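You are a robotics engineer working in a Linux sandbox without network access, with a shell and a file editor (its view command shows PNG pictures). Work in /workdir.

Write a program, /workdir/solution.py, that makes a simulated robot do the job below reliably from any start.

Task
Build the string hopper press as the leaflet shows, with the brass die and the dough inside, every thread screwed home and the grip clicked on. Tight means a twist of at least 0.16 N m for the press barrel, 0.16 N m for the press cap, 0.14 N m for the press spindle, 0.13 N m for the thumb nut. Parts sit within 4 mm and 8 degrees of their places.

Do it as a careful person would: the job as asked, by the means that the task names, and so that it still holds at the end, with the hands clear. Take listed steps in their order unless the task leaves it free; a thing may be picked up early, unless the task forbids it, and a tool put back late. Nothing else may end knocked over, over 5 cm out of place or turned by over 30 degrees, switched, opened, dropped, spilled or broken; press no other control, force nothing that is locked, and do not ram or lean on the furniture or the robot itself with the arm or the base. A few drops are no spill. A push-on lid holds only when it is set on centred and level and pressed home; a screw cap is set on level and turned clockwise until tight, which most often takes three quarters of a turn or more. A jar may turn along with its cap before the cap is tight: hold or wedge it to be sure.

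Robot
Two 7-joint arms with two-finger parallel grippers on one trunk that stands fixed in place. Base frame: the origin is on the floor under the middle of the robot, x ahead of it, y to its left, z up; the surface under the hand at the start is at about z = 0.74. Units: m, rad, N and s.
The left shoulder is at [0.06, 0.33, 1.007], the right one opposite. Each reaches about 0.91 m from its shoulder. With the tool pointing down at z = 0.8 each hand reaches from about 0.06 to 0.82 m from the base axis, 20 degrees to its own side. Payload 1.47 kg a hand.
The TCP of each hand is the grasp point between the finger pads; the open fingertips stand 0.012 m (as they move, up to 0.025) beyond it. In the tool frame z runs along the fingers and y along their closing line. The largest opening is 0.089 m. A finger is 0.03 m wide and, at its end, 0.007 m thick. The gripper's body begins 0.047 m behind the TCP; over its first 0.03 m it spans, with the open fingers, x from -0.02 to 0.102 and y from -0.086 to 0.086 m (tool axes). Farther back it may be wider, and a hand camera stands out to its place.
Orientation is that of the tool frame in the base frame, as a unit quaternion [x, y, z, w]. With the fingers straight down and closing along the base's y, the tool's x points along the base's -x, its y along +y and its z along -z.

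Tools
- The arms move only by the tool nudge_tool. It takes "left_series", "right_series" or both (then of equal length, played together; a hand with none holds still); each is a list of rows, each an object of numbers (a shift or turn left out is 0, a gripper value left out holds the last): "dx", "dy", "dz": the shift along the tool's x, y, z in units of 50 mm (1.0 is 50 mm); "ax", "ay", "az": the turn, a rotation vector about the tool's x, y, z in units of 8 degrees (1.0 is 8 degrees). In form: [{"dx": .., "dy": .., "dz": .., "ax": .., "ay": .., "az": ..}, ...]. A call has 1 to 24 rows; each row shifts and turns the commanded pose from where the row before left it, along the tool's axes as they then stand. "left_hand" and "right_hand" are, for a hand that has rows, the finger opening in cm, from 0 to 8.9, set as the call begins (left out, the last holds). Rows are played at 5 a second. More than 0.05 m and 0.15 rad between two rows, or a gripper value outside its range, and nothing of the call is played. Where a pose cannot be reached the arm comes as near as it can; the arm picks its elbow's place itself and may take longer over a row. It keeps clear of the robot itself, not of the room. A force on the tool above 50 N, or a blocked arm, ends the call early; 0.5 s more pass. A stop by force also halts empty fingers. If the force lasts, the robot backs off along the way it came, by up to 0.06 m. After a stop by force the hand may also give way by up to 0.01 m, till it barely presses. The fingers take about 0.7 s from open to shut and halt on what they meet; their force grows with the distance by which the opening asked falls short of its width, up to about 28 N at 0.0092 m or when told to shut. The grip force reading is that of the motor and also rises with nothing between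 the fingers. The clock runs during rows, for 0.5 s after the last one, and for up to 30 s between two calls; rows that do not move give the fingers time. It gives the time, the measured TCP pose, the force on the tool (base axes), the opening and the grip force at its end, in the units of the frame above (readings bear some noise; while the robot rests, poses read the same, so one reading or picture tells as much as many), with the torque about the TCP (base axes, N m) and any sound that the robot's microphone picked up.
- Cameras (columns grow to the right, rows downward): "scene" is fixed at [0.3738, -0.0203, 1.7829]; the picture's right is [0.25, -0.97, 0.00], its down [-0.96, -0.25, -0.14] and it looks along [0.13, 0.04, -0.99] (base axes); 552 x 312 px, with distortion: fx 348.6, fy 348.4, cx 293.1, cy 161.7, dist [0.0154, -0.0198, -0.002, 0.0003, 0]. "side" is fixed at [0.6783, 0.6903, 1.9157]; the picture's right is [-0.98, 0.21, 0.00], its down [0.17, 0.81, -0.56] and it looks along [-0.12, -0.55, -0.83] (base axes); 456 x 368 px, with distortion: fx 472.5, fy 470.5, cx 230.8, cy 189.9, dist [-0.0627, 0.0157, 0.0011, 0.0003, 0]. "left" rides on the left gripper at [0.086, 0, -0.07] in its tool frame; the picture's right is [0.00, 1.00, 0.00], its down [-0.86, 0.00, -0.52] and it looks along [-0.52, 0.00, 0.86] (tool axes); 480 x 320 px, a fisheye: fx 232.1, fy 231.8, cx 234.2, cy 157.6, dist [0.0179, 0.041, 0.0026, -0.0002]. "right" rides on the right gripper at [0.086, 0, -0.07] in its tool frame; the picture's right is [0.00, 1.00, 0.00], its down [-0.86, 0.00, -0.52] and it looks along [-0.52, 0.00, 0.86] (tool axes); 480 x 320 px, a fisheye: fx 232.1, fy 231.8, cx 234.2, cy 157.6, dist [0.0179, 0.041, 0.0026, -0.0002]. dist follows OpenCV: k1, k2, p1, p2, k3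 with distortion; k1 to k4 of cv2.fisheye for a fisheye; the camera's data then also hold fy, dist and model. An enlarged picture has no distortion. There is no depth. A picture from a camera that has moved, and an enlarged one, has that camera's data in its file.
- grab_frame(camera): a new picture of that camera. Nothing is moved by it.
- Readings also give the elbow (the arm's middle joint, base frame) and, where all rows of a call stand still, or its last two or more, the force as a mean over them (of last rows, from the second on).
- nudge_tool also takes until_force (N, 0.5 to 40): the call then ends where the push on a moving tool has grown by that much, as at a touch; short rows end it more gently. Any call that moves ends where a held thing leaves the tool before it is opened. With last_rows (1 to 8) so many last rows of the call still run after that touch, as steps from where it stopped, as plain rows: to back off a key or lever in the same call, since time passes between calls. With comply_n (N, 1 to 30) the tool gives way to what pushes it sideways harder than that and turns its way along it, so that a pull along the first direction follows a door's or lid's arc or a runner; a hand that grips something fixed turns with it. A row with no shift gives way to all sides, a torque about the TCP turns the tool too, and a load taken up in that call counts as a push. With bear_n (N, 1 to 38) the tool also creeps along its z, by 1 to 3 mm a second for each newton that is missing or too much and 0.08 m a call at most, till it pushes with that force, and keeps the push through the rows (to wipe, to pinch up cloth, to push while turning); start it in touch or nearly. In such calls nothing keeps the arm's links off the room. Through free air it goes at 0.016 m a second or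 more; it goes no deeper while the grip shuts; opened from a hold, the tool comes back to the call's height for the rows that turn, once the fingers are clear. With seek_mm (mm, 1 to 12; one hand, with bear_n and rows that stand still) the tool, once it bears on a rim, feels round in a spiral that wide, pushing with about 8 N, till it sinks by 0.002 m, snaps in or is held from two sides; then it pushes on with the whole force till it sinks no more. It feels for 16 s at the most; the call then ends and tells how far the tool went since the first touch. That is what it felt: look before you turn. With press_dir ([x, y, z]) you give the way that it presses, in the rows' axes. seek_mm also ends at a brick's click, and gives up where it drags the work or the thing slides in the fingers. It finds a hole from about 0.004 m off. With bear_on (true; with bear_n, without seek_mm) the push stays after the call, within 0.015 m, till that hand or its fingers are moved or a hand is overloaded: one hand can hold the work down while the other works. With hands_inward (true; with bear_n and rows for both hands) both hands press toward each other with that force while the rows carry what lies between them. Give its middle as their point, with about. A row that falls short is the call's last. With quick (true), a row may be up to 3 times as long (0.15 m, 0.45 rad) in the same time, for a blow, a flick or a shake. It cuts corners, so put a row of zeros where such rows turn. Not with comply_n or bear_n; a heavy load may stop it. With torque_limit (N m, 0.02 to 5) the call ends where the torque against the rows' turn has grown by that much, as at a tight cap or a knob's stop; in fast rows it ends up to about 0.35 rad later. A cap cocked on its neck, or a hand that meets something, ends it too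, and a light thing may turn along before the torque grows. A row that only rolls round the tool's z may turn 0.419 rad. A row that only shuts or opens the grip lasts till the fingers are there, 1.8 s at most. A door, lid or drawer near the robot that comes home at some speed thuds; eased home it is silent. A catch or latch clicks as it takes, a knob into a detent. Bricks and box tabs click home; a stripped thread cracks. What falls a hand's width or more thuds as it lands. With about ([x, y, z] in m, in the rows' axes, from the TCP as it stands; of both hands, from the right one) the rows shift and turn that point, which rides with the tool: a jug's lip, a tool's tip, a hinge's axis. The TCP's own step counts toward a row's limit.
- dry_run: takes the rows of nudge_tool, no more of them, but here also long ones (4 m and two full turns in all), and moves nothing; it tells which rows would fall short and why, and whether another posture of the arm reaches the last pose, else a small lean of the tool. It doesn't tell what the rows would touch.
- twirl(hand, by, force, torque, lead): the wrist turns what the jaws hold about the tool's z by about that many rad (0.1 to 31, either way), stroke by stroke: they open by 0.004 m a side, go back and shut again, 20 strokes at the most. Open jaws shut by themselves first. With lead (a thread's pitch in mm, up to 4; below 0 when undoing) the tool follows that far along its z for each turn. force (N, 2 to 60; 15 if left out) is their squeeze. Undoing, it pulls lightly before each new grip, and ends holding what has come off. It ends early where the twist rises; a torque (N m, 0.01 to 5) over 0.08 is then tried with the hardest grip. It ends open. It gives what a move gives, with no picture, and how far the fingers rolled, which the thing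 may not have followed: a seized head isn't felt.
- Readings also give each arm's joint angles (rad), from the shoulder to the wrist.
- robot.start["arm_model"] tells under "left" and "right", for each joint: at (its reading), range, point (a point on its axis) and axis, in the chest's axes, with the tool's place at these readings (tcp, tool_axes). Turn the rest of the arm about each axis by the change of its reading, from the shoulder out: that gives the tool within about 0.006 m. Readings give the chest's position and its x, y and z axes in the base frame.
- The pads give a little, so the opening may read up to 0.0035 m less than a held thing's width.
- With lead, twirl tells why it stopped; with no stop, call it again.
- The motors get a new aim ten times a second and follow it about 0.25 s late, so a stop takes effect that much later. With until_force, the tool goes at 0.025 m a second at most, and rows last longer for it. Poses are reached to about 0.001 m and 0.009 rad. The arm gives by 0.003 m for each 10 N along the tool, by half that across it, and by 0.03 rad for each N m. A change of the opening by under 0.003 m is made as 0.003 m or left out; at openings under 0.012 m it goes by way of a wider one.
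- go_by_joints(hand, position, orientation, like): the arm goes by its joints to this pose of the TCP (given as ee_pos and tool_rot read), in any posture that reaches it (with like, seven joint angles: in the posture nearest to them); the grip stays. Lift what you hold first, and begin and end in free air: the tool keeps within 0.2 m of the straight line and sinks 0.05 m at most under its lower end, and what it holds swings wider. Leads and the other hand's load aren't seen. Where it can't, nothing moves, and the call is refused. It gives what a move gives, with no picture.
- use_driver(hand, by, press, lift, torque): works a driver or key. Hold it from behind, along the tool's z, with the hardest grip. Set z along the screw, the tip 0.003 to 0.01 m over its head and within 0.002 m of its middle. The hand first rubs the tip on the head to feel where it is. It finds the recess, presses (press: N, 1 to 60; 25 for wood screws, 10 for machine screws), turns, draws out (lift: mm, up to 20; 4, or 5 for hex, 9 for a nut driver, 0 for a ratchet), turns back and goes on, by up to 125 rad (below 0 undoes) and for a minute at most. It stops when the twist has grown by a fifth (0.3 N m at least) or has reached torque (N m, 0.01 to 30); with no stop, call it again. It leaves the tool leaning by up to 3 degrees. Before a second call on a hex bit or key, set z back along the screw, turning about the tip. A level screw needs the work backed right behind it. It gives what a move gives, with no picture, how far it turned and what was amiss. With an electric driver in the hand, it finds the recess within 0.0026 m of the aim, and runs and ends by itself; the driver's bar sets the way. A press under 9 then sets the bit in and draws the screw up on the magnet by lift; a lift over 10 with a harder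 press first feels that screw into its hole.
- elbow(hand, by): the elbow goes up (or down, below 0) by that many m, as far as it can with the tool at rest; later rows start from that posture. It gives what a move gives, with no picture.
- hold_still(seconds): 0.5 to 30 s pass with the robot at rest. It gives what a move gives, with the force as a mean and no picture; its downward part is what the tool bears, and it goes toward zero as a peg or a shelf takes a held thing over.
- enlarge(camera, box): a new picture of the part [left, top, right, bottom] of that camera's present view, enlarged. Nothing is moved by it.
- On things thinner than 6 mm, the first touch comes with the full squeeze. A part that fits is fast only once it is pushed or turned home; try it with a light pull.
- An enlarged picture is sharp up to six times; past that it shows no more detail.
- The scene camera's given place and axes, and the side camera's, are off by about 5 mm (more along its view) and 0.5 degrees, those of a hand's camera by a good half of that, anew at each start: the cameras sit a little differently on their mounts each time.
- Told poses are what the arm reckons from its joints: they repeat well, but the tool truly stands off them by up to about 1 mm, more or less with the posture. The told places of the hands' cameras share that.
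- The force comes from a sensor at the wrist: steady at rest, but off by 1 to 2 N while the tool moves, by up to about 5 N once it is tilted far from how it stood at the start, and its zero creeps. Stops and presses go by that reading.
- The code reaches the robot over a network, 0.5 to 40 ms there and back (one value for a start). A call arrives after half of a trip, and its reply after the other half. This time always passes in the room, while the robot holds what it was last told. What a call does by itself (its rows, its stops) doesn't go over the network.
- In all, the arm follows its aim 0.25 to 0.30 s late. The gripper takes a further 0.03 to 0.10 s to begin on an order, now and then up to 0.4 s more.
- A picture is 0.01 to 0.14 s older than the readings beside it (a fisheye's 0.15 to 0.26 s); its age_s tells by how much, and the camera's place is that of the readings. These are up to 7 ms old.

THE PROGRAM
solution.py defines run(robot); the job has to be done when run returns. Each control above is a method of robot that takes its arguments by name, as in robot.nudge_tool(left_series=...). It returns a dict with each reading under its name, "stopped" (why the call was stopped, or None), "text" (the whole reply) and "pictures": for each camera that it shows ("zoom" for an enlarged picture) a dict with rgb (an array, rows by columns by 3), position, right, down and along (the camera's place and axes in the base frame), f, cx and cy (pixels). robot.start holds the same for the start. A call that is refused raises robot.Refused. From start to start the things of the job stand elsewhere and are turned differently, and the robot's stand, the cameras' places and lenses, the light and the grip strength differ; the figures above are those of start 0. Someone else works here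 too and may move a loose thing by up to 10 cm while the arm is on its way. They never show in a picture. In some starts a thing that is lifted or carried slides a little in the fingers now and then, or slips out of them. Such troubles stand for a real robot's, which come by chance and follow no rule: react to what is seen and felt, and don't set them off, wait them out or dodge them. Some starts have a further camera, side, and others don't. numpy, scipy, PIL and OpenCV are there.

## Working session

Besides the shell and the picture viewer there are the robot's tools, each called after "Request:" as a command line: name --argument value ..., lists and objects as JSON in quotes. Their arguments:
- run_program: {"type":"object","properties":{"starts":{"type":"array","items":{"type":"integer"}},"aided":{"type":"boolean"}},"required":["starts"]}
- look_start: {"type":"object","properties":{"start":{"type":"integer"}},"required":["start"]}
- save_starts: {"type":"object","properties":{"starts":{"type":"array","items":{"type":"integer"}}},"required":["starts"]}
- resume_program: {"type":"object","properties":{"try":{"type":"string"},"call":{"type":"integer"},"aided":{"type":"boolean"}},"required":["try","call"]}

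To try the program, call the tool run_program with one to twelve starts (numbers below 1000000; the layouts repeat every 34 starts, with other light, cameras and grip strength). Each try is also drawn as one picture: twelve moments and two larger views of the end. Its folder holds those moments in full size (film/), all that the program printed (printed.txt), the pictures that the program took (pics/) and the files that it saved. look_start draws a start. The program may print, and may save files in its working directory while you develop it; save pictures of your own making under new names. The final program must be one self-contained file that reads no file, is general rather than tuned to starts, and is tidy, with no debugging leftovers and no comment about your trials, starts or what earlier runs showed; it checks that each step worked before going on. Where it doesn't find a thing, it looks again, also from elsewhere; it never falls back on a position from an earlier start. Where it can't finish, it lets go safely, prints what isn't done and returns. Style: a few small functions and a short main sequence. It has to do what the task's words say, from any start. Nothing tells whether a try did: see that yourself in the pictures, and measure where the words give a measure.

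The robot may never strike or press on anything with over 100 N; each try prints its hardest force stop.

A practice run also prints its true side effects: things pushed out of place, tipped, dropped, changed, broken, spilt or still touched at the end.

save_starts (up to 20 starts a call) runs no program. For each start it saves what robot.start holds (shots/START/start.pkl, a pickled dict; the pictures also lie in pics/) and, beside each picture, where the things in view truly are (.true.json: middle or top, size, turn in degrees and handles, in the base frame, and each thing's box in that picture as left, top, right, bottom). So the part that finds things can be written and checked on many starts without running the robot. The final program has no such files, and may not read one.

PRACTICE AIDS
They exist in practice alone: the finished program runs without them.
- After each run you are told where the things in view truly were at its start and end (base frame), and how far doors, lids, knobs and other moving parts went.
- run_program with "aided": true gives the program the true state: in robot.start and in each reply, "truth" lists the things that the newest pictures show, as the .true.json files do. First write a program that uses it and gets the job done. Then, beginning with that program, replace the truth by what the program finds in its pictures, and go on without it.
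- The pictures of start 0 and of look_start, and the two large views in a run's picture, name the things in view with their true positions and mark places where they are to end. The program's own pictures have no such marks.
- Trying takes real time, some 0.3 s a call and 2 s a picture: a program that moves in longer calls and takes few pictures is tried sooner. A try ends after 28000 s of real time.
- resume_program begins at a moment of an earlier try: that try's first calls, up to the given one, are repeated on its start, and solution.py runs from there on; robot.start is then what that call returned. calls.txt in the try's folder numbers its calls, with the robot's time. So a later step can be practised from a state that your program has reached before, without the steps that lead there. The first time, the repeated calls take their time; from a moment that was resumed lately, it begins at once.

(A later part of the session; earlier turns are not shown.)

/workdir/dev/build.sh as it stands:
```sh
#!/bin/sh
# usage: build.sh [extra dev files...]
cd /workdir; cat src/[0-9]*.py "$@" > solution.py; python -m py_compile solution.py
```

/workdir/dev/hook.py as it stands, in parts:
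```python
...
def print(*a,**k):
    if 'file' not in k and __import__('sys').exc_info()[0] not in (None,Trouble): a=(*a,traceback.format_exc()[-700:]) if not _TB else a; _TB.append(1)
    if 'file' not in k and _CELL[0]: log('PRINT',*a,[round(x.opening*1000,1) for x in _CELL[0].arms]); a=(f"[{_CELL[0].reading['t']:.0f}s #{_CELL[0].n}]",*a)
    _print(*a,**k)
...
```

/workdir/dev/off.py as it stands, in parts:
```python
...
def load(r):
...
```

```bash
cd /workdir; grep -l "w 32.8 f 20.5" runs/*/log.txt; f=$(grep -l "w 32.8 f 20.5" runs/*/log.txt); grep -B2 -A7 "w 32.8 f 20.5" $f | cut -c1-200; for r in runs/04[3-6]_* runs/053_*; do n=$(grep -A1 "fit approach dough" $r/log.txt | grep grasp | head -1 | sed 's/.*#\([0-9]*\)\].*/\1/'); sed -n "$((n-1)),${n}p" $r/calls.txt | awk '{a[NR]=$2} END{printf "%.1f ", a[2]-a[1]}'; done; echo; python - <<'EOF'
import pickle
for r in pickle.load(open('/workdir/runs/053_start94/rec.pkl','rb')):
    if r['thing']=='dough': print(r['n'],r['tag'],r['truth'])
EOF
```

```text
runs/038_start53/log.txt
[289s #145] plan_seat left [594.6  16.1 894.9] tilt 0.0 yaw 3 cpu 0
[300s #150]   fit approach dough 0.85 moved [ 0.1  0.1 -0. ] turned [-0.   0.1 -0. ] ERR [-0.3  0.3  0.4]
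[304s #153] grasp left w 32.8 f 20.5 cpu 0
[305s #154]   stop nudge_tool stopped in row 2 (left hand): the held thing left the tool; the commanded pose is now the measured one
[305s #154] PRINT Trouble: stopped in row 2 (left hand): the held thing left the tool; the commanded pose is now the measured one [35.6, 88.9]
[305s #154] clear_hands
[306s #155] set_down left
[306s #155] plan_rest left [440. 130. 740.] tilt 0.1 yaw 34 cpu 0
[311s #158]   stop nudge_tool stopped in row 4 (left hand): the force on the tool changed 
[318s #161] survey
1.2 1.3 1.2 1.2 1.2 0.0 1.2 1.1 0.0 1.7 1.2 1.2 0.0 1.2 1.1 1.8 1.2 1.9 0.0 1.2 1.3 0.0 1.4 0.0 1.2 1.2 1.1 0.0 0.0 1.2 1.2 1.2 1.3 0.0 1.2 
143 inspect {'name': 'rice dough roll', 'centre': [0.61, 0.263, 0.772], 'size': [0.04, 0.04, 0.044], 'yaw': 32.0, 'tilt': 0, 'foot_top_z': [0.75, 0.794]}
147 approach {'name': 'rice dough roll', 'centre': [0.61, 0.263, 0.772], 'size': [0.04, 0.04, 0.044], 'yaw': 32.0, 'tilt': 0, 'foot_top_z': [0.75, 0.794]}
168 survey {'name': 'rice dough roll', 'centre': [0.401, 0.11, 0.762], 'size': [0.04, 0.04, 0.044], 'yaw': 16.0, 'tilt': 0, 'foot_top_z': [0.74, 0.784]}
175 inspect {'name': 'rice dough roll', 'centre': [0.401, 0.11, 0.762], 'size': [0.04, 0.04, 0.044], 'yaw': 16.0, 'tilt': 0, 'foot_top_z': [0.74, 0.784]}
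179 approach {'name': 'rice dough roll', 'centre': [0.401, 0.11, 0.762], 'size': [0.04, 0.04, 0.044], 'yaw': 16.0, 'tilt': 0, 'foot_top_z': [0.74, 0.784]}
201 inspect {'name': 'rice dough roll', 'centre': [0.592, 0.01, 0.872], 'size': [0.04, 0.04, 0.044], 'yaw': -1.0, 'tilt': 0, 'foot_top_z': [0.85, 0.894]}sed: invalid option -- '1'
Usage: sed [OPTION]... {script-only-if-no-other-script} [input-file]...

  -n, --quiet, --silent
                 suppress automatic printing of pattern space
      --debug
                 annotate program execution
  -e script, --expression=script
                 add the script to the commands to be executed
  -f script-file, --file=script-file
                 add the contents of script-file to the commands to be executed
  --follow-symlinks
                 follow symlinks when processing in place
  -i[SUFFIX], --in-place[=SUFFIX]
                 edit files in place (makes backup if SUFFIX supplied)
  -l N, --line-length=N
                 specify the desired line-wrap length for the 'l' command
  --posix
                 disable all GNU extensions.
  -E, -r, --regexp-extended
                 use extended regular expressions in the script
                 (for portability use POSIX -E).
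  -s, --separate
                 consider files as separate rather than as a single,
                 continuous long stream.
      --sandbox
                 operate in sandbox mode (disable e/r/w commands).
  -u, --unbuffered
                 load minimal amounts of data from the input files and flush
                 the output buffers more often
  -z, --null-data
                 separate lines by NUL characters
      --help     display this help and exit
      --version  output version information and exit

If no -e, --expression, -f, or --file option is given, then the first
non-option argument is taken as the sed script to interpret.  All
remaining arguments are names of input files; if no input files are
specified, then the standard input is read.

GNU sed home page: <https://www.gnu.org/software/sed/>.
General help using GNU software: <https://www.gnu.org/gethelp/>.
sed: invalid option -- '1'
Usage: sed [OPTION]... {script-only-if-no-other-script} [input-file]...

  -n, --quiet, --silent
                 suppress automatic printing of pattern space
      --debug
                 annotate program execution
  -e script, --expression=script
                 add the script to the commands to be executed
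  -f script-file, --file=script-file
                 add the contents of script-file to the commands to be executed
  --follow-symlinks
                 follow symlinks when processing in place
  -i[SUFFIX], --in-place[=SUFFIX]
                 edit files in place (makes backup if SUFFIX supplied)
  -l N, --line-length=N
                 specify the desired line-wrap length for the 'l' command
  --posix
                 disable all GNU extensions.
  -E, -r, --regexp-extended
                 use extended regular expressions in the script
                 (for portability use POSIX -E).
  -s, --separate
                 consider files as separate rather than as a single,
                 continuous long stream.
      --sandbox
                 operate in sandbox mode (disable e/r/w commands).
  -u, --unbuffered
                 load minimal amounts of data from the input files and flush
                 the output buffers more often
  -z, --null-data
                 separate lines by NUL characters
      --help     display this help and exit
      --version  output version information and exit

If no -e, --expression, -f, or --file option is given, then the first
non-option argument is taken as the sed script to interpret.  All
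remaining arguments are names of input files; if no input files are
specified, then the standard input is read.

GNU sed home page: <https://www.gnu.org/software/sed/>.
General help using GNU software: <https://www.gnu.org/gethelp/>.
sed: invalid option -- '1'
Usage: sed [OPTION]... {script-only-if-no-other-script} [input-file]...

  -n, --quiet, --silent
                 suppress automatic printing of pattern space
      --debug
                 annotate program execution
  -e script, --expression=script
                 add the script to the commands to be executed
  -f script-file, --file=script-file
                 add the contents of script-file to the commands to be executed
  --follow-symlinks
                 follow symlinks when processing in place
  -i[SUFFIX], --in-place[=SUFFIX]
                 edit files in place (makes backup if SUFFIX supplied)
  -l N, --line-length=N
                 specify the desired line-wrap length for the 'l' command
  --posix
                 disable all GNU extensions.
  -E, -r, --regexp-extended
                 use extended regular expressions in the script
                 (for portability use POSIX -E).
  -s, --separate
                 consider files as separate rather than as a single,
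                 continuous long stream.
      --sandbox
                 operate in sandbox mode (disable e/r/w commands).
  -u, --unbuffered
                 load minimal amounts of data from the input files and flush
                 the output buffers more often
  -z, --null-data
                 separate lines by NUL characters
      --help     display this help and exit
      --version  output version information and exit

If no -e, --expression, -f, or --file option is given, then the first
non-option argument is taken as the sed script to interpret.  All
remaining arguments are names of input files; if no input files are
specified, then the standard input is read.

GNU sed home page: <https://www.gnu.org/software/sed/>.
General help using GNU software: <https://www.gnu.org/gethelp/>.
sed: invalid option -- '1'
Usage: sed [OPTION]... {script-only-if-no-other-script} [input-file]...

  -n, --quiet, --silent
                 suppress automatic printing of pattern space
      --debug
                 annotate program execution
  -e script, --expression=script
                 add the script to the commands to be executed
  -f script-file, --file=script-file
                 add the contents of script-file to the commands to be executed
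  --follow-symlinks
                 follow symlinks when processing in place
  -i[SUFFIX], --in-place[=SUFFIX]
                 edit files in place (makes backup if SUFFIX supplied)
  -l N, --line-length=N
                 specify the desired line-wrap length for the 'l' command
  --posix
                 disable all GNU extensions.
  -E, -r, --regexp-extended
                 use extended regular expressions in the script
                 (for portability use POSIX -E).
  -s, --separate
                 consider files as separate rather than as a single,
                 continuous long stream.
      --sandbox
                 operate in sandbox mode (disable e/r/w commands).
  -u, --unbuffered
                 load minimal amounts of data from the input files and flush
                 the output buffers more often
  -z, --null-data
                 separate lines by NUL characters
      --help     display this help and exit
      --version  output version information and exit

If no -e, --expression, -f, or --file option is given, then the first
non-option argument is taken as the sed script to interpret.  All
remaining arguments are names of input files; if no input files are
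specified, then the standard input is read.

GNU sed home page: <https://www.gnu.org/software/sed/>.
General help using GNU software: <https://www.gnu.org/gethelp/>.
sed: invalid option -- '1'
Usage: sed [OPTION]... {script-only-if-no-other-script} [input-file]...

  -n, --quiet, --silent
                 suppress automatic printing of pattern space
      --debug
                 annotate program execution
  -e script, --expression=script
                 add the script to the commands to be executed
  -f script-file, --file=script-file
                 add the contents of script-file to the commands to be executed
  --follow-symlinks
                 follow symlinks when processing in place
  -i[SUFFIX], --in-place[=SUFFIX]
                 edit files in place (makes backup if SUFFIX supplied)
  -l N, --line-length=N
                 specify the desired line-wrap length for the 'l' command
  --posix
                 disable all GNU extensions.
  -E, -r, --regexp-extended
                 use extended regular expressions in the script
                 (for portability use POSIX -E).
  -s, --separate
                 consider files as separate rather than as a single,
                 continuous long stream.
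      --sandbox
                 operate in sandbox mode (disable e/r/w commands).
  -u, --unbuffered
                 load minimal amounts of data from the input files and flush
                 the output buffers more often
  -z, --null-data
                 separate lines by NUL characters
      --help     display this help and exit
      --version  output version information and exit

If no -e, --expression, -f, or --file option is given, then the first
non-option argument is taken as the sed script to interpret.  All
remaining arguments are names of input files; if no input files are
specified, then the standard input is read.

GNU sed home page: <https://www.gnu.org/software/sed/>.
General help using GNU software: <https://www.gnu.org/gethelp/>.
sed: invalid option -- '1'
Usage: sed [OPTION]... {script-only-if-no-other-script} [input-file]...

  -n, --quiet, --silent
                 suppress automatic printing of pattern space
      --debug
                 annotate program execution
  -e script, --expression=script
                 add the script to the commands to be executed
  -f script-file, --file=script-file
                 add the contents of script-file to the commands to be executed
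  --follow-symlinks
                 follow symlinks when processing in place
  -i[SUFFIX], --in-place[=SUFFIX]
                 edit files in place (makes backup if SUFFIX supplied)
  -l N, --line-length=N
                 specify the desired line-wrap length for the 'l' command
  --posix
                 disable all GNU extensions.
  -E, -r, --regexp-extended
                 use extended regular expressions in the script
                 (for portability use POSIX -E).
  -s, --separate
                 consider files as separate rather than as a single,
                 continuous long stream.
      --sandbox
                 operate in sandbox mode (disable e/r/w commands).
  -u, --unbuffered
                 load minimal amounts of data from the input files and flush
                 the output buffers more often
  -z, --null-data
                 separate lines by NUL characters
      --help     display this help and exit
      --version  output version information and exit

If no -e, --expression, -f, or --file option is given, then the first
non-option argument is taken as the sed script to interpret.  All
remaining arguments are names of input files; if no input files are
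specified, then the standard input is read.

GNU sed home page: <https://www.gnu.org/software/sed/>.
General help using GNU software: <https://www.gnu.org/gethelp/>.
sed: invalid option -- '1'
Usage: sed [OPTION]... {script-only-if-no-other-script} [input-file]...

  -n, --quiet, --silent
                 suppress automatic printing of pattern space
      --debug
                 annotate program execution
  -e script, --expression=script
                 add the script to the commands to be executed
  -f script-file, --file=script-file
                 add the contents of script-file to the commands to be executed
  --follow-symlinks
                 follow symlinks when processing in place
  -i[SUFFIX], --in-place[=SUFFIX]
                 edit files in place (makes backup if SUFFIX supplied)
  -l N, --line-length=N
                 specify the desired line-wrap length for the 'l' command
  --posix
                 disable all GNU extensions.
  -E, -r, --regexp-extended
                 use extended regular expressions in the script
                 (for portability use POSIX -E).
  -s, --separate
                 consider files as separate rather than as a single,
                 continuous long stream.
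      --sandbox
                 operate in sandbox mode (disable e/r/w commands).
  -u, --unbuffered
                 load minimal amounts of data from the input files and flush
                 the output buffers more often
  -z, --null-data
                 separate lines by NUL characters
      --help     display this help and exit
      --version  output version information and exit

If no -e, --expression, -f, or --file option is given, then the first
non-option argument is taken as the sed script to interpret.  All
remaining arguments are names of input files; if no input files are
specified, then the standard input is read.

GNU sed home page: <https://www.gnu.org/software/sed/>.
General help using GNU software: <https://www.gnu.org/gethelp/>.
sed: invalid option -- '1'
Usage: sed [OPTION]... {script-only-if-no-other-script} [input-file]...

  -n, --quiet, --silent
                 suppress automatic printing of pattern space
      --debug
                 annotate program execution
  -e script, --expression=script
                 add the script to the commands to be executed
  -f script-file, --file=script-file
                 add the contents of script-file to the commands to be executed
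  --follow-symlinks
                 follow symlinks when processing in place
  -i[SUFFIX], --in-place[=SUFFIX]
                 edit files in place (makes backup if SUFFIX supplied)
  -l N, --line-length=N
                 specify the desired line-wrap length for the 'l' command
  --posix
                 disable all GNU extensions.
  -E, -r, --regexp-extended
                 use extended regular expressions in the script
                 (for portability use POSIX -E).
  -s, --separate
                 consider files as separate rather than as a single,
                 continuous long stream.
      --sandbox
                 operate in sandbox mode (disable e/r/w commands).
  -u, --unbuffered
                 load minimal amounts of data from the input files and flush
                 the output buffers more often
  -z, --null-data
                 separate lines by NUL characters
      --help     display this help and exit
      --version  output version information and exit

If no -e, --expression, -f, or --file option is given, then the first
non-option argument is taken as the sed script to interpret.  All
remaining arguments are names of input files; if no input files are
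specified, then the standard input is read.

GNU sed home page: <https://www.gnu.org/software/sed/>.
General help using GNU software: <https://www.gnu.org/gethelp/>.
sed: invalid option -- '1'
Usage: sed [OPTION]... {script-only-if-no-other-script} [input-file]...

  -n, --quiet, --silent
                 suppress automatic printing of pattern space
      --debug
                 annotate program execution
  -e script, --expression=script
                 add the script to the commands to be executed
  -f script-file, --file=script-file
                 add the contents of script-file to the commands to be executed
  --follow-symlinks
                 follow symlinks when processing in place
  -i[SUFFIX], --in-place[=SUFFIX]
                 edit files in place (makes backup if SUFFIX supplied)
  -l N, --line-length=N
                 specify the desired line-wrap length for the 'l' command
  --posix
                 disable all GNU extensions.
  -E, -r, --regexp-extended
                 use extended regular expressions in the script
                 (for portability use POSIX -E).
  -s, --separate
                 consider files as separate rather than as a single,
                 continuous long stream.
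      --sandbox
                 operate in sandbox mode (disable e/r/w commands).
  -u, --unbuffered
                 load minimal amounts of data from the input files and flush
                 the output buffers more often
  -z, --null-data
                 separate lines by NUL characters
      --help     display this help and exit
      --version  output version information and exit

If no -e, --expression, -f, or --file option is given, then the first
non-option argument is taken as the sed script to interpret.  All
remaining arguments are names of input files; if no input files are
specified, then the standard input is read.

GNU sed home page: <https://www.gnu.org/software/sed/>.
General help using GNU software: <https://www.gnu.org/gethelp/>.
```

```bash
cd /workdir; cat > solution.py <<'EOF'
def run(robot):
    for o in (4.2,3.5,3.2,2.9,2.6,0,5.2):
        r=robot.nudge_tool(left_series=[{}]*4,left_hand=o); print(o,r['left_gripper_width'],r['left_grip_force'],[l for l in r['text'].splitlines() if 'heard' in l])
    robot.nudge_tool(left_series=[{'dz':-0.3}]*5)
    print([t for t in robot.grab_frame(camera='left')['truth'] if 'dough' in t['name']])
EOF
```

```text
(no output)
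```

Request:
resume_program --try "053_start94" --call 149 --aided true

```text
start 94: the program ran to its end; ended at 294 s after 9 calls; force stops 0; side effects: press dough broken; picture: runs/054_start94/film.png
truly, at the start (base frame, m): press stand middle [0.612, 0.025, 0.796], turned -90.0 degrees; brass die middle [0.481, 0.191, 0.757], turned 24.0 degrees; rice dough roll middle [0.61, 0.264, 0.772], turned 32.0 degrees; press piston middle [0.727, 0.061, 0.76], turned -180.0 degrees; press crank middle [0.603, -0.317, 0.752], turned -110.0 degrees; press barrel middle [0.684, 0.181, 0.777], turned 54.0 degrees; press cap middle [0.602, -0.115, 0.767], turned 90.0 degrees; press spindle middle [0.691, -0.161, 0.762], turned -37.0 degrees; thumb nut middle [0.553, -0.273, 0.759], turned 96.0 degrees; crank grip middle [0.536, -0.145, 0.761], turned -128.0 degrees; steel star die middle [0.522, 0.26, 0.757], turned 90.0 degrees; beech board middle [0.612, 0.025, 0.757], turned -90.0 degrees
truly, at the end (base frame, m): press stand middle [0.591, 0.01, 0.796], turned -88.0 degrees; brass die middle [0.591, 0.01, 0.843], turned -8.0 degrees; rice dough roll middle [0.61, 0.263, 0.772], turned 32.0 degrees; press piston middle [0.727, 0.06, 0.76], turned -180.0 degrees; press crank middle [0.603, -0.317, 0.752], turned -110.0 degrees; press barrel middle [0.591, 0.01, 0.873], turned -133.0 degrees; press cap middle [0.601, -0.116, 0.767], turned 90.0 degrees; press spindle middle [0.689, -0.164, 0.762], turned -85.0 degrees; thumb nut middle [0.552, -0.274, 0.759], turned 96.0 degrees; crank grip middle [0.537, -0.147, 0.761], turned -50.0 degrees; steel star die middle [0.522, 0.259, 0.757], turned 90.0 degrees; beech board middle [0.611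, 0.024, 0.757], turned -90.0 degrees; string hopper press leaflet middle [0.879, -0.014, 0.873], turned -90.0 degrees
4.2 0.0421 0.1 []
3.5 0.0363 4.1 []
3.2 0.0339 7.4 []
2.9 0.0308 7.0 []
2.6 0.0293 12.3 []
0 0.023 21.9 []
5.2 0.0519 0.1 []
[{'name': 'rice dough roll', 'centre': [0.61, 0.263, 0.772], 'size': [0.04, 0.04, 0.044], 'yaw': 32.0, 'tilt': 0, 'foot_top_z': [0.75, 0.794]}]
```

```bash
cd /workdir; cat > solution.py <<'EOF'
def run(robot):
    for o in (3.5,3.05,5.2):
        r=robot.nudge_tool(left_series=[{}]*6,left_hand=o); print(o,r['left_gripper_width'],r['left_grip_force'])
        if o<5: print([(lambda r:(round(r['left_gripper_width']*1000,1),r['left_grip_force']))(robot.hold_still(seconds=0.5)) for _ in range(12)])
    robot.nudge_tool(left_series=[{'dz':-0.3}]*5)
EOF
```

```text
(no output)
```

Request:
resume_program --try "053_start94" --call 149

```text
start 94: the program ran to its end; ended at 313 s after 28 calls; force stops 0; side effects: none; picture: runs/055_start94/film.png
truly, at the start (base frame, m): press stand middle [0.612, 0.025, 0.796], turned -90.0 degrees; brass die middle [0.481, 0.191, 0.757], turned 24.0 degrees; rice dough roll middle [0.61, 0.264, 0.772], turned 32.0 degrees; press piston middle [0.727, 0.061, 0.76], turned -180.0 degrees; press crank middle [0.603, -0.317, 0.752], turned -110.0 degrees; press barrel middle [0.684, 0.181, 0.777], turned 54.0 degrees; press cap middle [0.602, -0.115, 0.767], turned 90.0 degrees; press spindle middle [0.691, -0.161, 0.762], turned -37.0 degrees; thumb nut middle [0.553, -0.273, 0.759], turned 96.0 degrees; crank grip middle [0.536, -0.145, 0.761], turned -128.0 degrees; steel star die middle [0.522, 0.26, 0.757], turned 90.0 degrees; beech board middle [0.612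, 0.025, 0.757], turned -90.0 degrees
truly, at the end (base frame, m): press stand middle [0.591, 0.01, 0.796], turned -88.0 degrees; brass die middle [0.591, 0.01, 0.843], turned -8.0 degrees; rice dough roll middle [0.61, 0.263, 0.772], turned 31.0 degrees; press piston middle [0.726, 0.06, 0.76], turned -180.0 degrees; press crank middle [0.603, -0.317, 0.752], turned -110.0 degrees; press barrel middle [0.591, 0.01, 0.873], turned -133.0 degrees; press cap middle [0.601, -0.116, 0.767], turned 90.0 degrees; press spindle middle [0.689, -0.164, 0.762], turned -85.0 degrees; thumb nut middle [0.552, -0.274, 0.759], turned 96.0 degrees; crank grip middle [0.537, -0.147, 0.761], turned -50.0 degrees; steel star die middle [0.522, 0.259, 0.757], turned 90.0 degrees; beech board middle [0.611, 0.024, 0.757], turned -90.0 degrees; string hopper press leaflet middle [0.879, -0.014, 0.873], turned -90.0 degrees
3.5 0.0367 5.1
[(35.1, 3.1), (35.1, 3.4), (35.1, 2.8), (35.1, 3.3), (35.1, 2.7), (35.1, 3.2), (35.1, 2.5), (35.1, 3.5), (35.1, 3.6), (35.1, 3.1), (35.1, 3.0), (35.1, 3.0)]
3.05 0.0328 7.2
[(32.8, 7.3), (32.8, 7.1), (32.8, 7.1), (32.8, 7.2), (32.8, 7.4), (32.8, 7.4), (32.8, 7.2), (32.8, 7.1), (32.8, 7.3), (32.8, 7.4), (32.8, 7.8), (32.8, 7.0)]
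5.2 0.0523 0.0
```

```bash
cd /workdir; sh dev/build.sh dev/hook.py
```

```text
(no output)
```

Request:
run_program --starts '[98,99,100,101,102,103,104]' --aided true

```text
start 98: the program ran to its end; ended at 1123 s after 465 calls; force stops 0; side effects: none; picture: runs/056_start98/film.png
truly, at the start (base frame, m): press stand middle [0.643, 0.035, 0.796], turned -180.0 degrees; brass die middle [0.479, 0.196, 0.757], turned 51.0 degrees; rice dough roll middle [0.728, 0.303, 0.772], turned 144.0 degrees; press piston middle [0.607, 0.179, 0.76], turned 90.0 degrees; press crank middle [0.551, -0.293, 0.752], turned -177.0 degrees; press barrel middle [0.725, 0.188, 0.777], turned 63.0 degrees; press cap middle [0.615, -0.108, 0.767], turned 110.0 degrees; press spindle middle [0.728, -0.138, 0.762], turned 11.0 degrees; thumb nut middle [0.451, -0.127, 0.754], turned -39.0 degrees; crank grip middle [0.622, -0.197, 0.761], turned 122.0 degrees; beech board middle [0.612, 0.039, 0.757], turned -90.0 degrees
truly, at the end (base frame, m): press stand middle [0.587, 0.016, 0.796], turned -176.0 degrees; brass die middle [0.588, 0.016, 0.843], turned 4.0 degrees; rice dough roll middle [0.587, 0.017, 0.872], turned 109.0 degrees; press piston middle [0.587, 0.015, 0.904], turned 57.0 degrees; press crank middle [0.56, 0.008, 0.979], turned -165.0 degrees; press barrel middle [0.587, 0.016, 0.873], turned -105.0 degrees; press cap middle [0.587, 0.016, 0.92], turned 107.0 degrees; press spindle middle [0.587, 0.016, 0.953], turned -75.0 degrees; thumb nut middle [0.587, 0.016, 0.988], turned -107.0 degrees; crank grip middle [0.531, 0.001, 0.992], turned 115.0 degrees

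start 99: the program ran to its end; ended at 1340 s after 595 calls; force stops 0; side effects: none; picture: runs/056_start99/film.png
truly, at the start (base frame, m): press stand middle [0.656, 0.012, 0.796], turned -91.0 degrees; brass die middle [0.496, 0.157, 0.753], turned 58.0 degrees; rice dough roll middle [0.711, 0.31, 0.772], turned 173.0 degrees; press piston middle [0.711, 0.222, 0.76], turned -128.0 degrees; press crank middle [0.723, -0.303, 0.758], turned -27.0 degrees; press barrel middle [0.743, 0.15, 0.792], turned 89.0 degrees; press cap middle [0.647, -0.153, 0.767], turned 136.0 degrees; press spindle middle [0.742, -0.1, 0.762], turned 19.0 degrees; thumb nut middle [0.633, -0.321, 0.749], turned 37.0 degrees; crank grip middle [0.514, -0.196, 0.761], turned 2.0 degrees; steel star die middle [0.569, 0.248, 0.757], turned 89.0 degrees; beech board middle [0.656, 0.012, 0.757], turned -91.0 degrees
truly, at the end (base frame, m): press stand middle [0.603, -0.015, 0.796], turned -90.0 degrees; brass die middle [0.603, -0.016, 0.843], turned 132.0 degrees; rice dough roll middle [0.602, -0.014, 0.872], turned 149.0 degrees; press piston middle [0.603, -0.016, 0.904], turned -143.0 degrees; press crank middle [0.575, -0.01, 0.979], turned 170.0 degrees; press barrel middle [0.603, -0.015, 0.873], turned 75.0 degrees; press cap middle [0.603, -0.015, 0.92], turned 146.0 degrees; press spindle middle [0.603, -0.015, 0.953], turned -93.0 degrees; thumb nut middle [0.603, -0.015, 0.988], turned 66.0 degrees; crank grip middle [0.546, -0.005, 0.992], turned -81.0 degrees
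[160s #105] Trouble: stopped (left hand): the held thing left the tool; the commanded pose is now the measured one
[449s #243] Trouble: stopped in row 5 (right hand): the held thing left the tool; the commanded pose is now the measured one
[843s #385] Trouble: stopped (right hand): the held thing left the tool; the commanded pose is now the measured one
[1004s #471] Trouble: stopped (right hand): the held thing left the tool; the commanded pose is now the measured one

start 100: the program ran to its end; ended at 1184 s after 497 calls; force stops 0; side effects: none; picture: runs/056_start100/film.png
truly, at the start (base frame, m): press stand middle [0.663, 0.053, 0.796], turned -90.0 degrees; brass die middle [0.639, 0.35, 0.757], turned 180.0 degrees; rice dough roll middle [0.71, 0.332, 0.772], turned -81.0 degrees; press piston middle [0.788, 0.117, 0.76], turned -150.0 degrees; press crank middle [0.5, -0.122, 0.76], turned 3.0 degrees; press barrel middle [0.659, 0.183, 0.777], turned -132.0 degrees; press cap middle [0.659, -0.081, 0.767], turned -164.0 degrees; press spindle middle [0.797, -0.097, 0.762], turned -31.0 degrees; thumb nut middle [0.664, -0.264, 0.749], turned 151.0 degrees; crank grip middle [0.623, -0.147, 0.761], turned 151.0 degrees; beech board middle [0.663, 0.053, 0.757], turned -90.0 degrees
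truly, at the end (base frame, m): press stand middle [0.58, 0.023, 0.796], turned -90.0 degrees; brass die middle [0.581, 0.023, 0.843], turned 178.0 degrees; rice dough roll middle [0.581, 0.024, 0.872], turned -141.0 degrees; press piston middle [0.58, 0.024, 0.904], turned -122.0 degrees; press crank middle [0.554, 0.036, 0.979], turned 152.0 degrees; press barrel middle [0.58, 0.023, 0.873], turned 80.0 degrees; press cap middle [0.58, 0.023, 0.92], turned -153.0 degrees; press spindle middle [0.58, 0.023, 0.953], turned -27.0 degrees; thumb nut middle [0.58, 0.023, 0.988], turned 168.0 degrees; crank grip middle [0.528, 0.049, 0.992], turned -128.0 degrees
[814s #364] Trouble: the fingers missed the thumb nut

start 101: the program ran to its end; ended at 1165 s after 465 calls; force stops 0; side effects: none; picture: runs/056_start101/film.png
truly, at the start (base frame, m): press stand middle [0.614, -0.063, 0.796], turned -178.0 degrees; brass die middle [0.488, 0.116, 0.757], turned -123.0 degrees; rice dough roll middle [0.632, 0.305, 0.76], turned 178.0 degrees; press piston middle [0.624, 0.161, 0.76], turned -156.0 degrees; press crank middle [0.727, -0.268, 0.762], turned 173.0 degrees; press barrel middle [0.728, 0.095, 0.777], turned -92.0 degrees; press cap middle [0.597, -0.22, 0.767], turned 154.0 degrees; press spindle middle [0.733, -0.037, 0.762], turned 125.0 degrees; thumb nut middle [0.595, -0.327, 0.759], turned 151.0 degrees; crank grip middle [0.678, -0.371, 0.751], turned -71.0 degrees; steel star die middle [0.528, 0.192, 0.757], turned 90.0 degrees; beech board middle [0.616, -0.044, 0.757], turned -90.0 degrees
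truly, at the end (base frame, m): press stand middle [0.614, -0.064, 0.796], turned -178.0 degrees; brass die middle [0.614, -0.064, 0.843], turned -82.0 degrees; rice dough roll middle [0.616, -0.062, 0.872], turned 169.0 degrees; press piston middle [0.615, -0.063, 0.904], turned 130.0 degrees; press crank middle [0.597, -0.041, 0.979], turned 127.0 degrees; press barrel middle [0.614, -0.064, 0.873], turned 39.0 degrees; press cap middle [0.614, -0.064, 0.92], turned 169.0 degrees; press spindle middle [0.614, -0.063, 0.953], turned 127.0 degrees; thumb nut middle [0.614, -0.063, 0.988], turned 138.0 degrees; crank grip middle [0.58, -0.017, 0.992], turned 154.0 degrees

start 102: the program ran to its end; ended at 1206 s after 500 calls; force stops 0; side effects: none; picture: runs/056_start102/film.png
truly, at the start (base frame, m): press stand middle [0.606, 0.022, 0.796], turned -90.0 degrees; brass die middle [0.503, 0.175, 0.757], turned -94.0 degrees; rice dough roll middle [0.602, 0.266, 0.772], turned -152.0 degrees; press piston middle [0.6, 0.162, 0.76], turned 90.0 degrees; press crank middle [0.482, -0.166, 0.762], turned 147.0 degrees; press barrel middle [0.713, 0.184, 0.777], turned -131.0 degrees; press cap middle [0.602, -0.153, 0.767], turned 40.0 degrees; press spindle middle [0.724, -0.165, 0.762], turned -84.0 degrees; thumb nut middle [0.744, -0.244, 0.759], turned 27.0 degrees; crank grip middle [0.545, -0.258, 0.761], turned -31.0 degrees; steel star die middle [0.514, 0.256, 0.757], turned 90.0 degrees; beech board middle [0.606, 0.022, 0.757], turned -90.0 degrees
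truly, at the end (base frame, m): press stand middle [0.592, 0.013, 0.796], turned -88.0 degrees; brass die middle [0.592, 0.013, 0.843], turned -105.0 degrees; rice dough roll middle [0.591, 0.014, 0.872], turned -152.0 degrees; press piston middle [0.592, 0.013, 0.904], turned 62.0 degrees; press crank middle [0.57, -0.004, 0.979], turned -142.0 degrees; press barrel middle [0.592, 0.013, 0.873], turned 77.0 degrees; press cap middle [0.592, 0.013, 0.92], turned 90.0 degrees; press spindle middle [0.592, 0.013, 0.953], turned -51.0 degrees; thumb nut middle [0.592, 0.013, 0.988], turned 44.0 degrees; crank grip middle [0.547, -0.022, 0.992], turned -68.0 degrees
[294s #149] Trouble: the dough is not where it was
[399s #210] Trouble: stopped in row 5 (left hand): the held thing left the tool; the commanded pose is now the measured one

start 103: the program ran to its end; ended at 1088 s after 457 calls; force stops 0; side effects: none; picture: runs/056_start103/film.png
truly, at the start (base frame, m): press stand middle [0.609, 0.005, 0.796], turned -91.0 degrees; brass die middle [0.592, 0.315, 0.754], turned -172.0 degrees; rice dough roll middle [0.722, 0.271, 0.772], turned -128.0 degrees; press piston middle [0.62, 0.165, 0.76], turned 161.0 degrees; press crank middle [0.465, -0.138, 0.762], turned -167.0 degrees; press barrel middle [0.71, 0.184, 0.777], turned -115.0 degrees; press cap middle [0.598, -0.135, 0.767], turned 89.0 degrees; press spindle middle [0.723, -0.208, 0.762], turned -23.0 degrees; thumb nut middle [0.591, -0.22, 0.759], turned -161.0 degrees; crank grip middle [0.544, -0.198, 0.761], turned -93.0 degrees; steel star die middle [0.522, 0.241, 0.757], turned 89.0 degrees; green napkin middle [0.588, -0.563, 0.763], its own corners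 [[0.603, -0.567, 0.741], [0.621, -0.46, 0.741], [0.556, -0.495, 0.754], [0.571, -0.683, 0.741]], 23% lying open; beech board middle [0.609, 0.005, 0.757], turned -91.0 degrees
truly, at the end (base frame, m): press stand middle [0.593, 0.004, 0.796], turned -90.0 degrees; brass die middle [0.593, 0.005, 0.843], turned 127.0 degrees; rice dough roll middle [0.594, 0.003, 0.872], turned -161.0 degrees; press piston middle [0.594, 0.004, 0.904], turned 166.0 degrees; press crank middle [0.565, 0.005, 0.979], turned 178.0 degrees; press barrel middle [0.593, 0.004, 0.873], turned 51.0 degrees; press cap middle [0.593, 0.004, 0.92], turned 89.0 degrees; press spindle middle [0.593, 0.004, 0.953], turned -92.0 degrees; thumb nut middle [0.593, 0.004, 0.988], turned 178.0 degrees; crank grip middle [0.536, 0.006, 0.992], turned -80.0 degrees

start 104: the program ran to its end; ended at 1286 s after 553 calls; force stops 0; side effects: none; picture: runs/056_start104/film.png
truly, at the start (base frame, m): press stand middle [0.655, -0.011, 0.796], turned -90.0 degrees; brass die middle [0.579, 0.123, 0.757], turned 98.0 degrees; rice dough roll middle [0.67, 0.287, 0.772], turned -155.0 degrees; press piston middle [0.641, 0.155, 0.76], turned -98.0 degrees; press crank middle [0.558, -0.226, 0.762], turned 32.0 degrees; press barrel middle [0.726, 0.144, 0.777], turned 64.0 degrees; press cap middle [0.645, -0.151, 0.767], turned 90.0 degrees; press spindle middle [0.788, 0.114, 0.762], turned -63.0 degrees; thumb nut middle [0.626, -0.278, 0.759], turned 170.0 degrees; crank grip middle [0.74, -0.343, 0.751], turned -21.0 degrees; steel star die middle [0.566, 0.224, 0.757], turned 90.0 degrees; beech board middle [0.655, -0.011, 0.757], turned -90.0 degrees
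truly, at the end (base frame, m): press stand middle [0.607, -0.028, 0.796], turned -90.0 degrees; brass die middle [0.607, -0.027, 0.843], turned 57.0 degrees; rice dough roll middle [0.606, -0.027, 0.872], turned 175.0 degrees; press piston middle [0.607, -0.028, 0.904], turned -98.0 degrees; press crank middle [0.591, -0.004, 0.979], turned 124.0 degrees; press barrel middle [0.607, -0.028, 0.873], turned -166.0 degrees; press cap middle [0.607, -0.028, 0.92], turned 80.0 degrees; press spindle middle [0.607, -0.028, 0.953], turned -139.0 degrees; thumb nut middle [0.607, -0.028, 0.988], turned 144.0 degrees; crank grip middle [0.574, 0.02, 0.992], turned -153.0 degrees
[1145s #468] Trouble: the grip does not go on
```

```bash
cd /workdir; grep -A200 "mount grip" runs/056_start104/log.txt | cut -c1-200 | head -75; grep -B3 -A5 "PRINT" runs/056_start100/log.txt | cut -c1-170; grep -B2 "PRINT" runs/056_start102/log.txt | cut -c1-170
```

```text
[995s #397] mount grip
[1003s #404]   upright crank 1.00 [607.1 -27.5 966.7] tilt 0.0 yaw 132 ERR [-0.1 -0.4 -0.8]
[1018s #411]   seen grip [0.58, 0.68, 0.58, 0.46, 0.64, 0.76, 0.65, 0.76, 0.76, 0.76, 0.59, 0.59, 0.59] [ 735.8 -360.4  750.1] tilt 87.5 yaw 167 moved [ 0.7  1.4 -4.1] ERR [-0.4 -0.8 -0.1]
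[1018s #411] plan_hold right grip cost 5.1 w 22/34 lean 13 slant 75 tip [ 0.1 -3.9 16.5] cpu 4
[1018s #411] plan_seat right [568.1  15.5 977.7] tilt 0.0 yaw 42 cpu 0
[1030s #416]   fit approach grip 0.61 moved [ 0.3 -0.7  0.1] turned [ 0.  -0.   0.1] ERR [-0.1 -1.6 -0.1]
[1034s #419] grasp right w 22.0 f 28.2 cpu 0
[1036s #420] plan_seat right [568.1  15.5 977.7] tilt 0.0 yaw 42 cpu 0
[1036s #420] set_on right
[1047s #425]   fit measure_load grip 0.42 moved [ 1.  -0.8  0. ] turned [-4.5 -3.9 -0.1] ERR [ 0.1 -1.3 -0.5] truth tilt 1
[1047s #426]   fit measure_press crank 0.72 moved [-0.1  0.4 -0. ] turned [-0.   0.  -0.1] ERR [-0.2  0.  -0.8]
[1054s #430]   stop nudge_tool stopped in row 8 (right hand): the force on the tool changed
[1062s #431]   stop nudge_tool stopped in row 3 (right hand): it sank and bears again, or is held from two sides; the commanded pose is now the measured one
[1062s #431]   seek ['the right tool went since the first touch: [0.002, -0.0028, -0.0093]']
[1063s #432]   stop nudge_tool stopped in row 4 (right hand): the force on the tool changed
[1063s #432] lower right False off [ 1.6 -3.6  3.5] force [ 0.4 -0.4  1.1] cpu 0
[1068s #436]   fit measure_load grip 0.51 moved [ 0.1  0.1 -0.2] turned [-0.6 -0.5 -0. ] ERR [-0.1 -1.6 -1.6] truth tilt 9
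[1068s #437]   fit measure_press crank 0.78 moved [-0.1  0.3 -0. ] turned [-0.  -0.   0.3] ERR [-0.3  0.3 -0.8]
[1074s #441]   stop nudge_tool stopped in row 8 (right hand): the force on the tool changed
[1080s #442]   stop nudge_tool stopped in row 3 (right hand): it sank and bears again, or is held from two sides; the commanded pose is now the measured one
[1080s #442]   seek ['the right tool went since the first touch: [0.0016, -0.0034, -0.008]']
[1081s #443]   stop nudge_tool stopped in row 4 (right hand): the force on the tool changed
[1081s #443] lower right False off [ 2.6 -3.8  4.4] force [ 0.1 -0.5  1.2] cpu 0
[1084s #447]   fit measure_load grip 0.54 moved [-0.1  0.3  0. ] turned [0.6 0.8 0. ] ERR [ 0.3 -1.5 -1.4] truth tilt 11
[1084s #448]   fit measure_press crank 0.76 moved [-0.3 -0.3  0. ] turned [-0.  -0.   0.1] ERR [-0.6 -0.  -0.8]
[1091s #452]   stop nudge_tool stopped in row 7 (right hand): the force on the tool changed
[1108s #453]   seek ['the right tool went since the first touch: [-0.0009, -0.0003, -0.0005]']
[1109s #454]   stop nudge_tool stopped in row 4 (right hand): the force on the tool changed
[1118s #455]   stop nudge_tool stopped in row 3 (right hand): it sank and bears again, or is held from two sides; the commanded pose is now the measured one
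[1118s #455]   seek ['the right tool went since the first touch: [-0.0055, 0.0041, -0.0158]']
[1119s #456] lower right False off [-8.1  7.1 -0.5] force [-0.3  0.   0.4] cpu 0
[1122s #460]   fit measure_load grip 0.51 moved [-0.1  0.2  0.6] turned [3.2 3.1 0.1] ERR [ 0.4 -1.5 -2.5] truth tilt 18
[1122s #461]   fit measure_press crank 0.77 moved [ 0.4  0.3 -0. ] turned [-0. -0.  0.] ERR [-0.2  0.2 -0.8]
[1128s #465]   stop nudge_tool stopped in row 8 (right hand): the force on the tool changed
[1142s #466]   stop nudge_tool stopped in row 3 (right hand): it sank and bears again, or is held from two sides; the commanded pose is now the measured one
[1142s #466]   seek ['the right tool went since the first touch: [0.0034, -0.0035, -0.0055]']
[1144s #467]   stop nudge_tool stopped in row 7 (right hand): the force on the tool changed
[1144s #467] lower right False off [ 2.5 -3.5  2.6] force [-0.3 -0.2  1.2] cpu 0
[1145s #468] PRINT Trouble: the grip does not go on [88.5, 22.0]
[1145s #468] clear_hands
[1146s #469] set_down right
[1146s #469] plan_rest right [457.7  71.1 741.4] tilt 8.5 yaw 59 cpu 0
[1160s #477] survey
[1172s #487] find_stand 0.92@[607. -27.] 0.92@[607. -27.] 0.92@[607. -27.] 0.92@[607. -27.]ERR [ 0.2  1.1 -0. ] cpu 1
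[1172s #487] recognise grip 0.91 [1.9 0.7 0.6]; r die 0.90  FOUND ['star die', 'grip'] cpu 2
[1172s #487] mount grip
[1181s #493]   upright crank 1.06 [607.3 -27.4 966.8] tilt 0.0 yaw 132 ERR [ 0.2 -0.2 -0.7]
[1199s #502]   seen grip [0.68, 0.57, 0.31, 0.16, 0.27, 0.15, 0.57, 0.68, 0.68, 0.68, 0.57, 0.57, 0.57] [454.3  73.7 739.2] tilt 0.2 yaw 55 moved [-1.5 -0.  -1.4] ERR [ 0.4  0.7 -0.8]
[1199s #502] plan_hold left grip cost 0.6 w 22/34 lean 0 slant 0 tip [ 0.  -0.   7.5] cpu 4
[1199s #502] plan_seat left [568.4  15.7 977.7] tilt 0.0 yaw 42 cpu 0
[1207s #506]   fit approach grip 0.60 moved [-0.2  0.1  0. ] turned [-0. -0.  0.] ERR [ 0.2  0.8 -0.7]
[1212s #509] grasp left w 22.0 f 27.7 cpu 0
[1213s #510] plan_seat left [568.4  15.7 977.7] tilt 0.0 yaw 102 cpu 0
[1213s #510] set_on left
[1217s #514]   fit measure_load grip 0.51 moved [0.5 0.1 0.6] turned [ 0.1  0.3 -0. ] ERR [-0.   0.8 -0.8] truth tilt 0
[1217s #515]   fit measure_press crank 0.92 moved [-0.1  0.1 -0. ] turned [-0.   0.   0.1] ERR [ 0.1 -0.2 -0.7]
[1223s #519]   stop nudge_tool stopped in row 10 (left hand): the force on the tool changed
[1230s #520]   stop nudge_tool stopped in row 3 (left hand): it sank and bears again, or is held from two sides; the commanded pose is now the measured one
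[1230s #520]   seek ['the left tool went since the first touch: [0.001, 0.0013, 0.0001]']
[1231s #521] lower left True off [ 0.7  0.9 -1. ] force [-0.3  0.  -0.1] cpu 0
[1240s #529]   seen grip [0.62, 0.51] [568.7  16.2 975.3] tilt 0.0 yaw 115 moved [ 0.4  0.5 -0.4] ERR [-0.3  0.2 -0.7]
[1240s #529]   upright grip 0.62 [568.7  16.2 975.2] tilt 0.0 yaw 100 ERR [-0.3  0.2 -0.8]
[1240s #529] click grip
[1248s #533]   stop nudge_tool stopped in row 11 (left hand): the force on the tool changed
[1252s #535]   stop nudge_tool stopped in row 15 (left hand): the force on the tool changed
[1252s #535]    ['heard: snap']
[1260s #543]   seen grip [0.66, 0.54] [568.9  16.2 974.2] tilt 0.2 yaw 101 moved [ 0.2  0.  -1. ] ERR [-0.1  0.3 -0.8]
[1260s #543]   upright grip 0.66 [568.9  16.2 974.2] tilt 0.0 yaw 103 ERR [-0.2  0.2 -0.8]
[1260s #543] screw thumb nut
[1267s #548]   fit approach thumb nut 0.61 moved [-0.3  0.3  0. ] turned [ 0. -0.  0.] ERR [-0.3  1.  -1. ]
[1281s #551]   stop twirl the twist at the wrist rose to the torque asked for
[1281s #551]    ['fingers rolled: 0.017', 'stopped: the twist at the wrist rose to the torque asked for']
[1284s #552] clear_hands
[1286s #553] end splits 1 MB 601 ['brass die', 'barrel', 'dough', 'piston', 'cap', 'spindle', 'crank', 'thumb nut', 'grip']
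[797s #356] plan_hold right thumb nut cost 2.3 w 22/34 lean 0 slant 0 tip [-1.2 -3.8  3.2] cpu 5
[797s #356] plan_seat right [579.4  23.1 985.1] tilt 0.0 yaw 43 cpu 0
[808s #360]   fit approach thumb nut 0.80 moved [0.1 0.3 0. ] turned [ 0. -0.  0.] ERR [-0.   0.8 -0.6]
[814s #364] PRINT Trouble: the fingers missed the thumb nut [87.7, 34.0]
[814s #364] clear_hands
[818s #366] survey
[830s #376] find_stand 0.11@[567.  64.] 0.88@[580.  23.] 0.88@[580.  23.]ERR [-0.1  0.4 -0. ] cpu 1
[830s #376] recognise b nut 0.89 [ 0.3  0.5 -0.3]; grip 0.70 [-0.7  0.4  1.4]; r die 0.93  FOUND ['star die', 'thumb nut', 'grip'] cpu 3
[830s #376] mount thumb nut
[286s #145] plan_seat left [591.6  13.  894.1] tilt 0.0 yaw -29 cpu 0
[294s #149]   fit approach dough -0.05 moved [-1.1  1.7  0. ] turned [-0. -0. -0.] ERR [-75.6  13.1  -0.5]
[294s #149] PRINT Trouble: the dough is not where it was [51.2, 88.8]
--
[397s #209] grasp left w 13.9 f 28.2 cpu 0
[399s #210]   stop nudge_tool stopped in row 5 (left hand): the held thing left the tool; the commanded pose is now the measured one
[399s #210] PRINT Trouble: stopped in row 5 (left hand): the held thing left the tool; the commanded pose is now the measured one [0.0, 88.8]
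```

```bash
cd /workdir; sh dev/build.sh; cp solution.py dev/final_v1.py; grep -n "truth\|pickle\|open(\|TODO\|debug" solution.py; grep -n "#" solution.py | grep -v "\-\-\-\-" ; wc -l solution.py
```

```text
313:PIN = 58  # the crank's pin, from its hub
547:SURE = {"brass": 0.55, "pale": 0.36, "red": 0.42, "iron": 0.6}  # how well an outline has to be borne out
1453:        if part is not DOUGH and arm.opening > 9 * MM:  # else it is squeezed out of shape, or hidden by the fingers
1638 solution.py
grep: warning: stray \ before -
grep: warning: stray \ before -
grep: warning: stray \ before -
```

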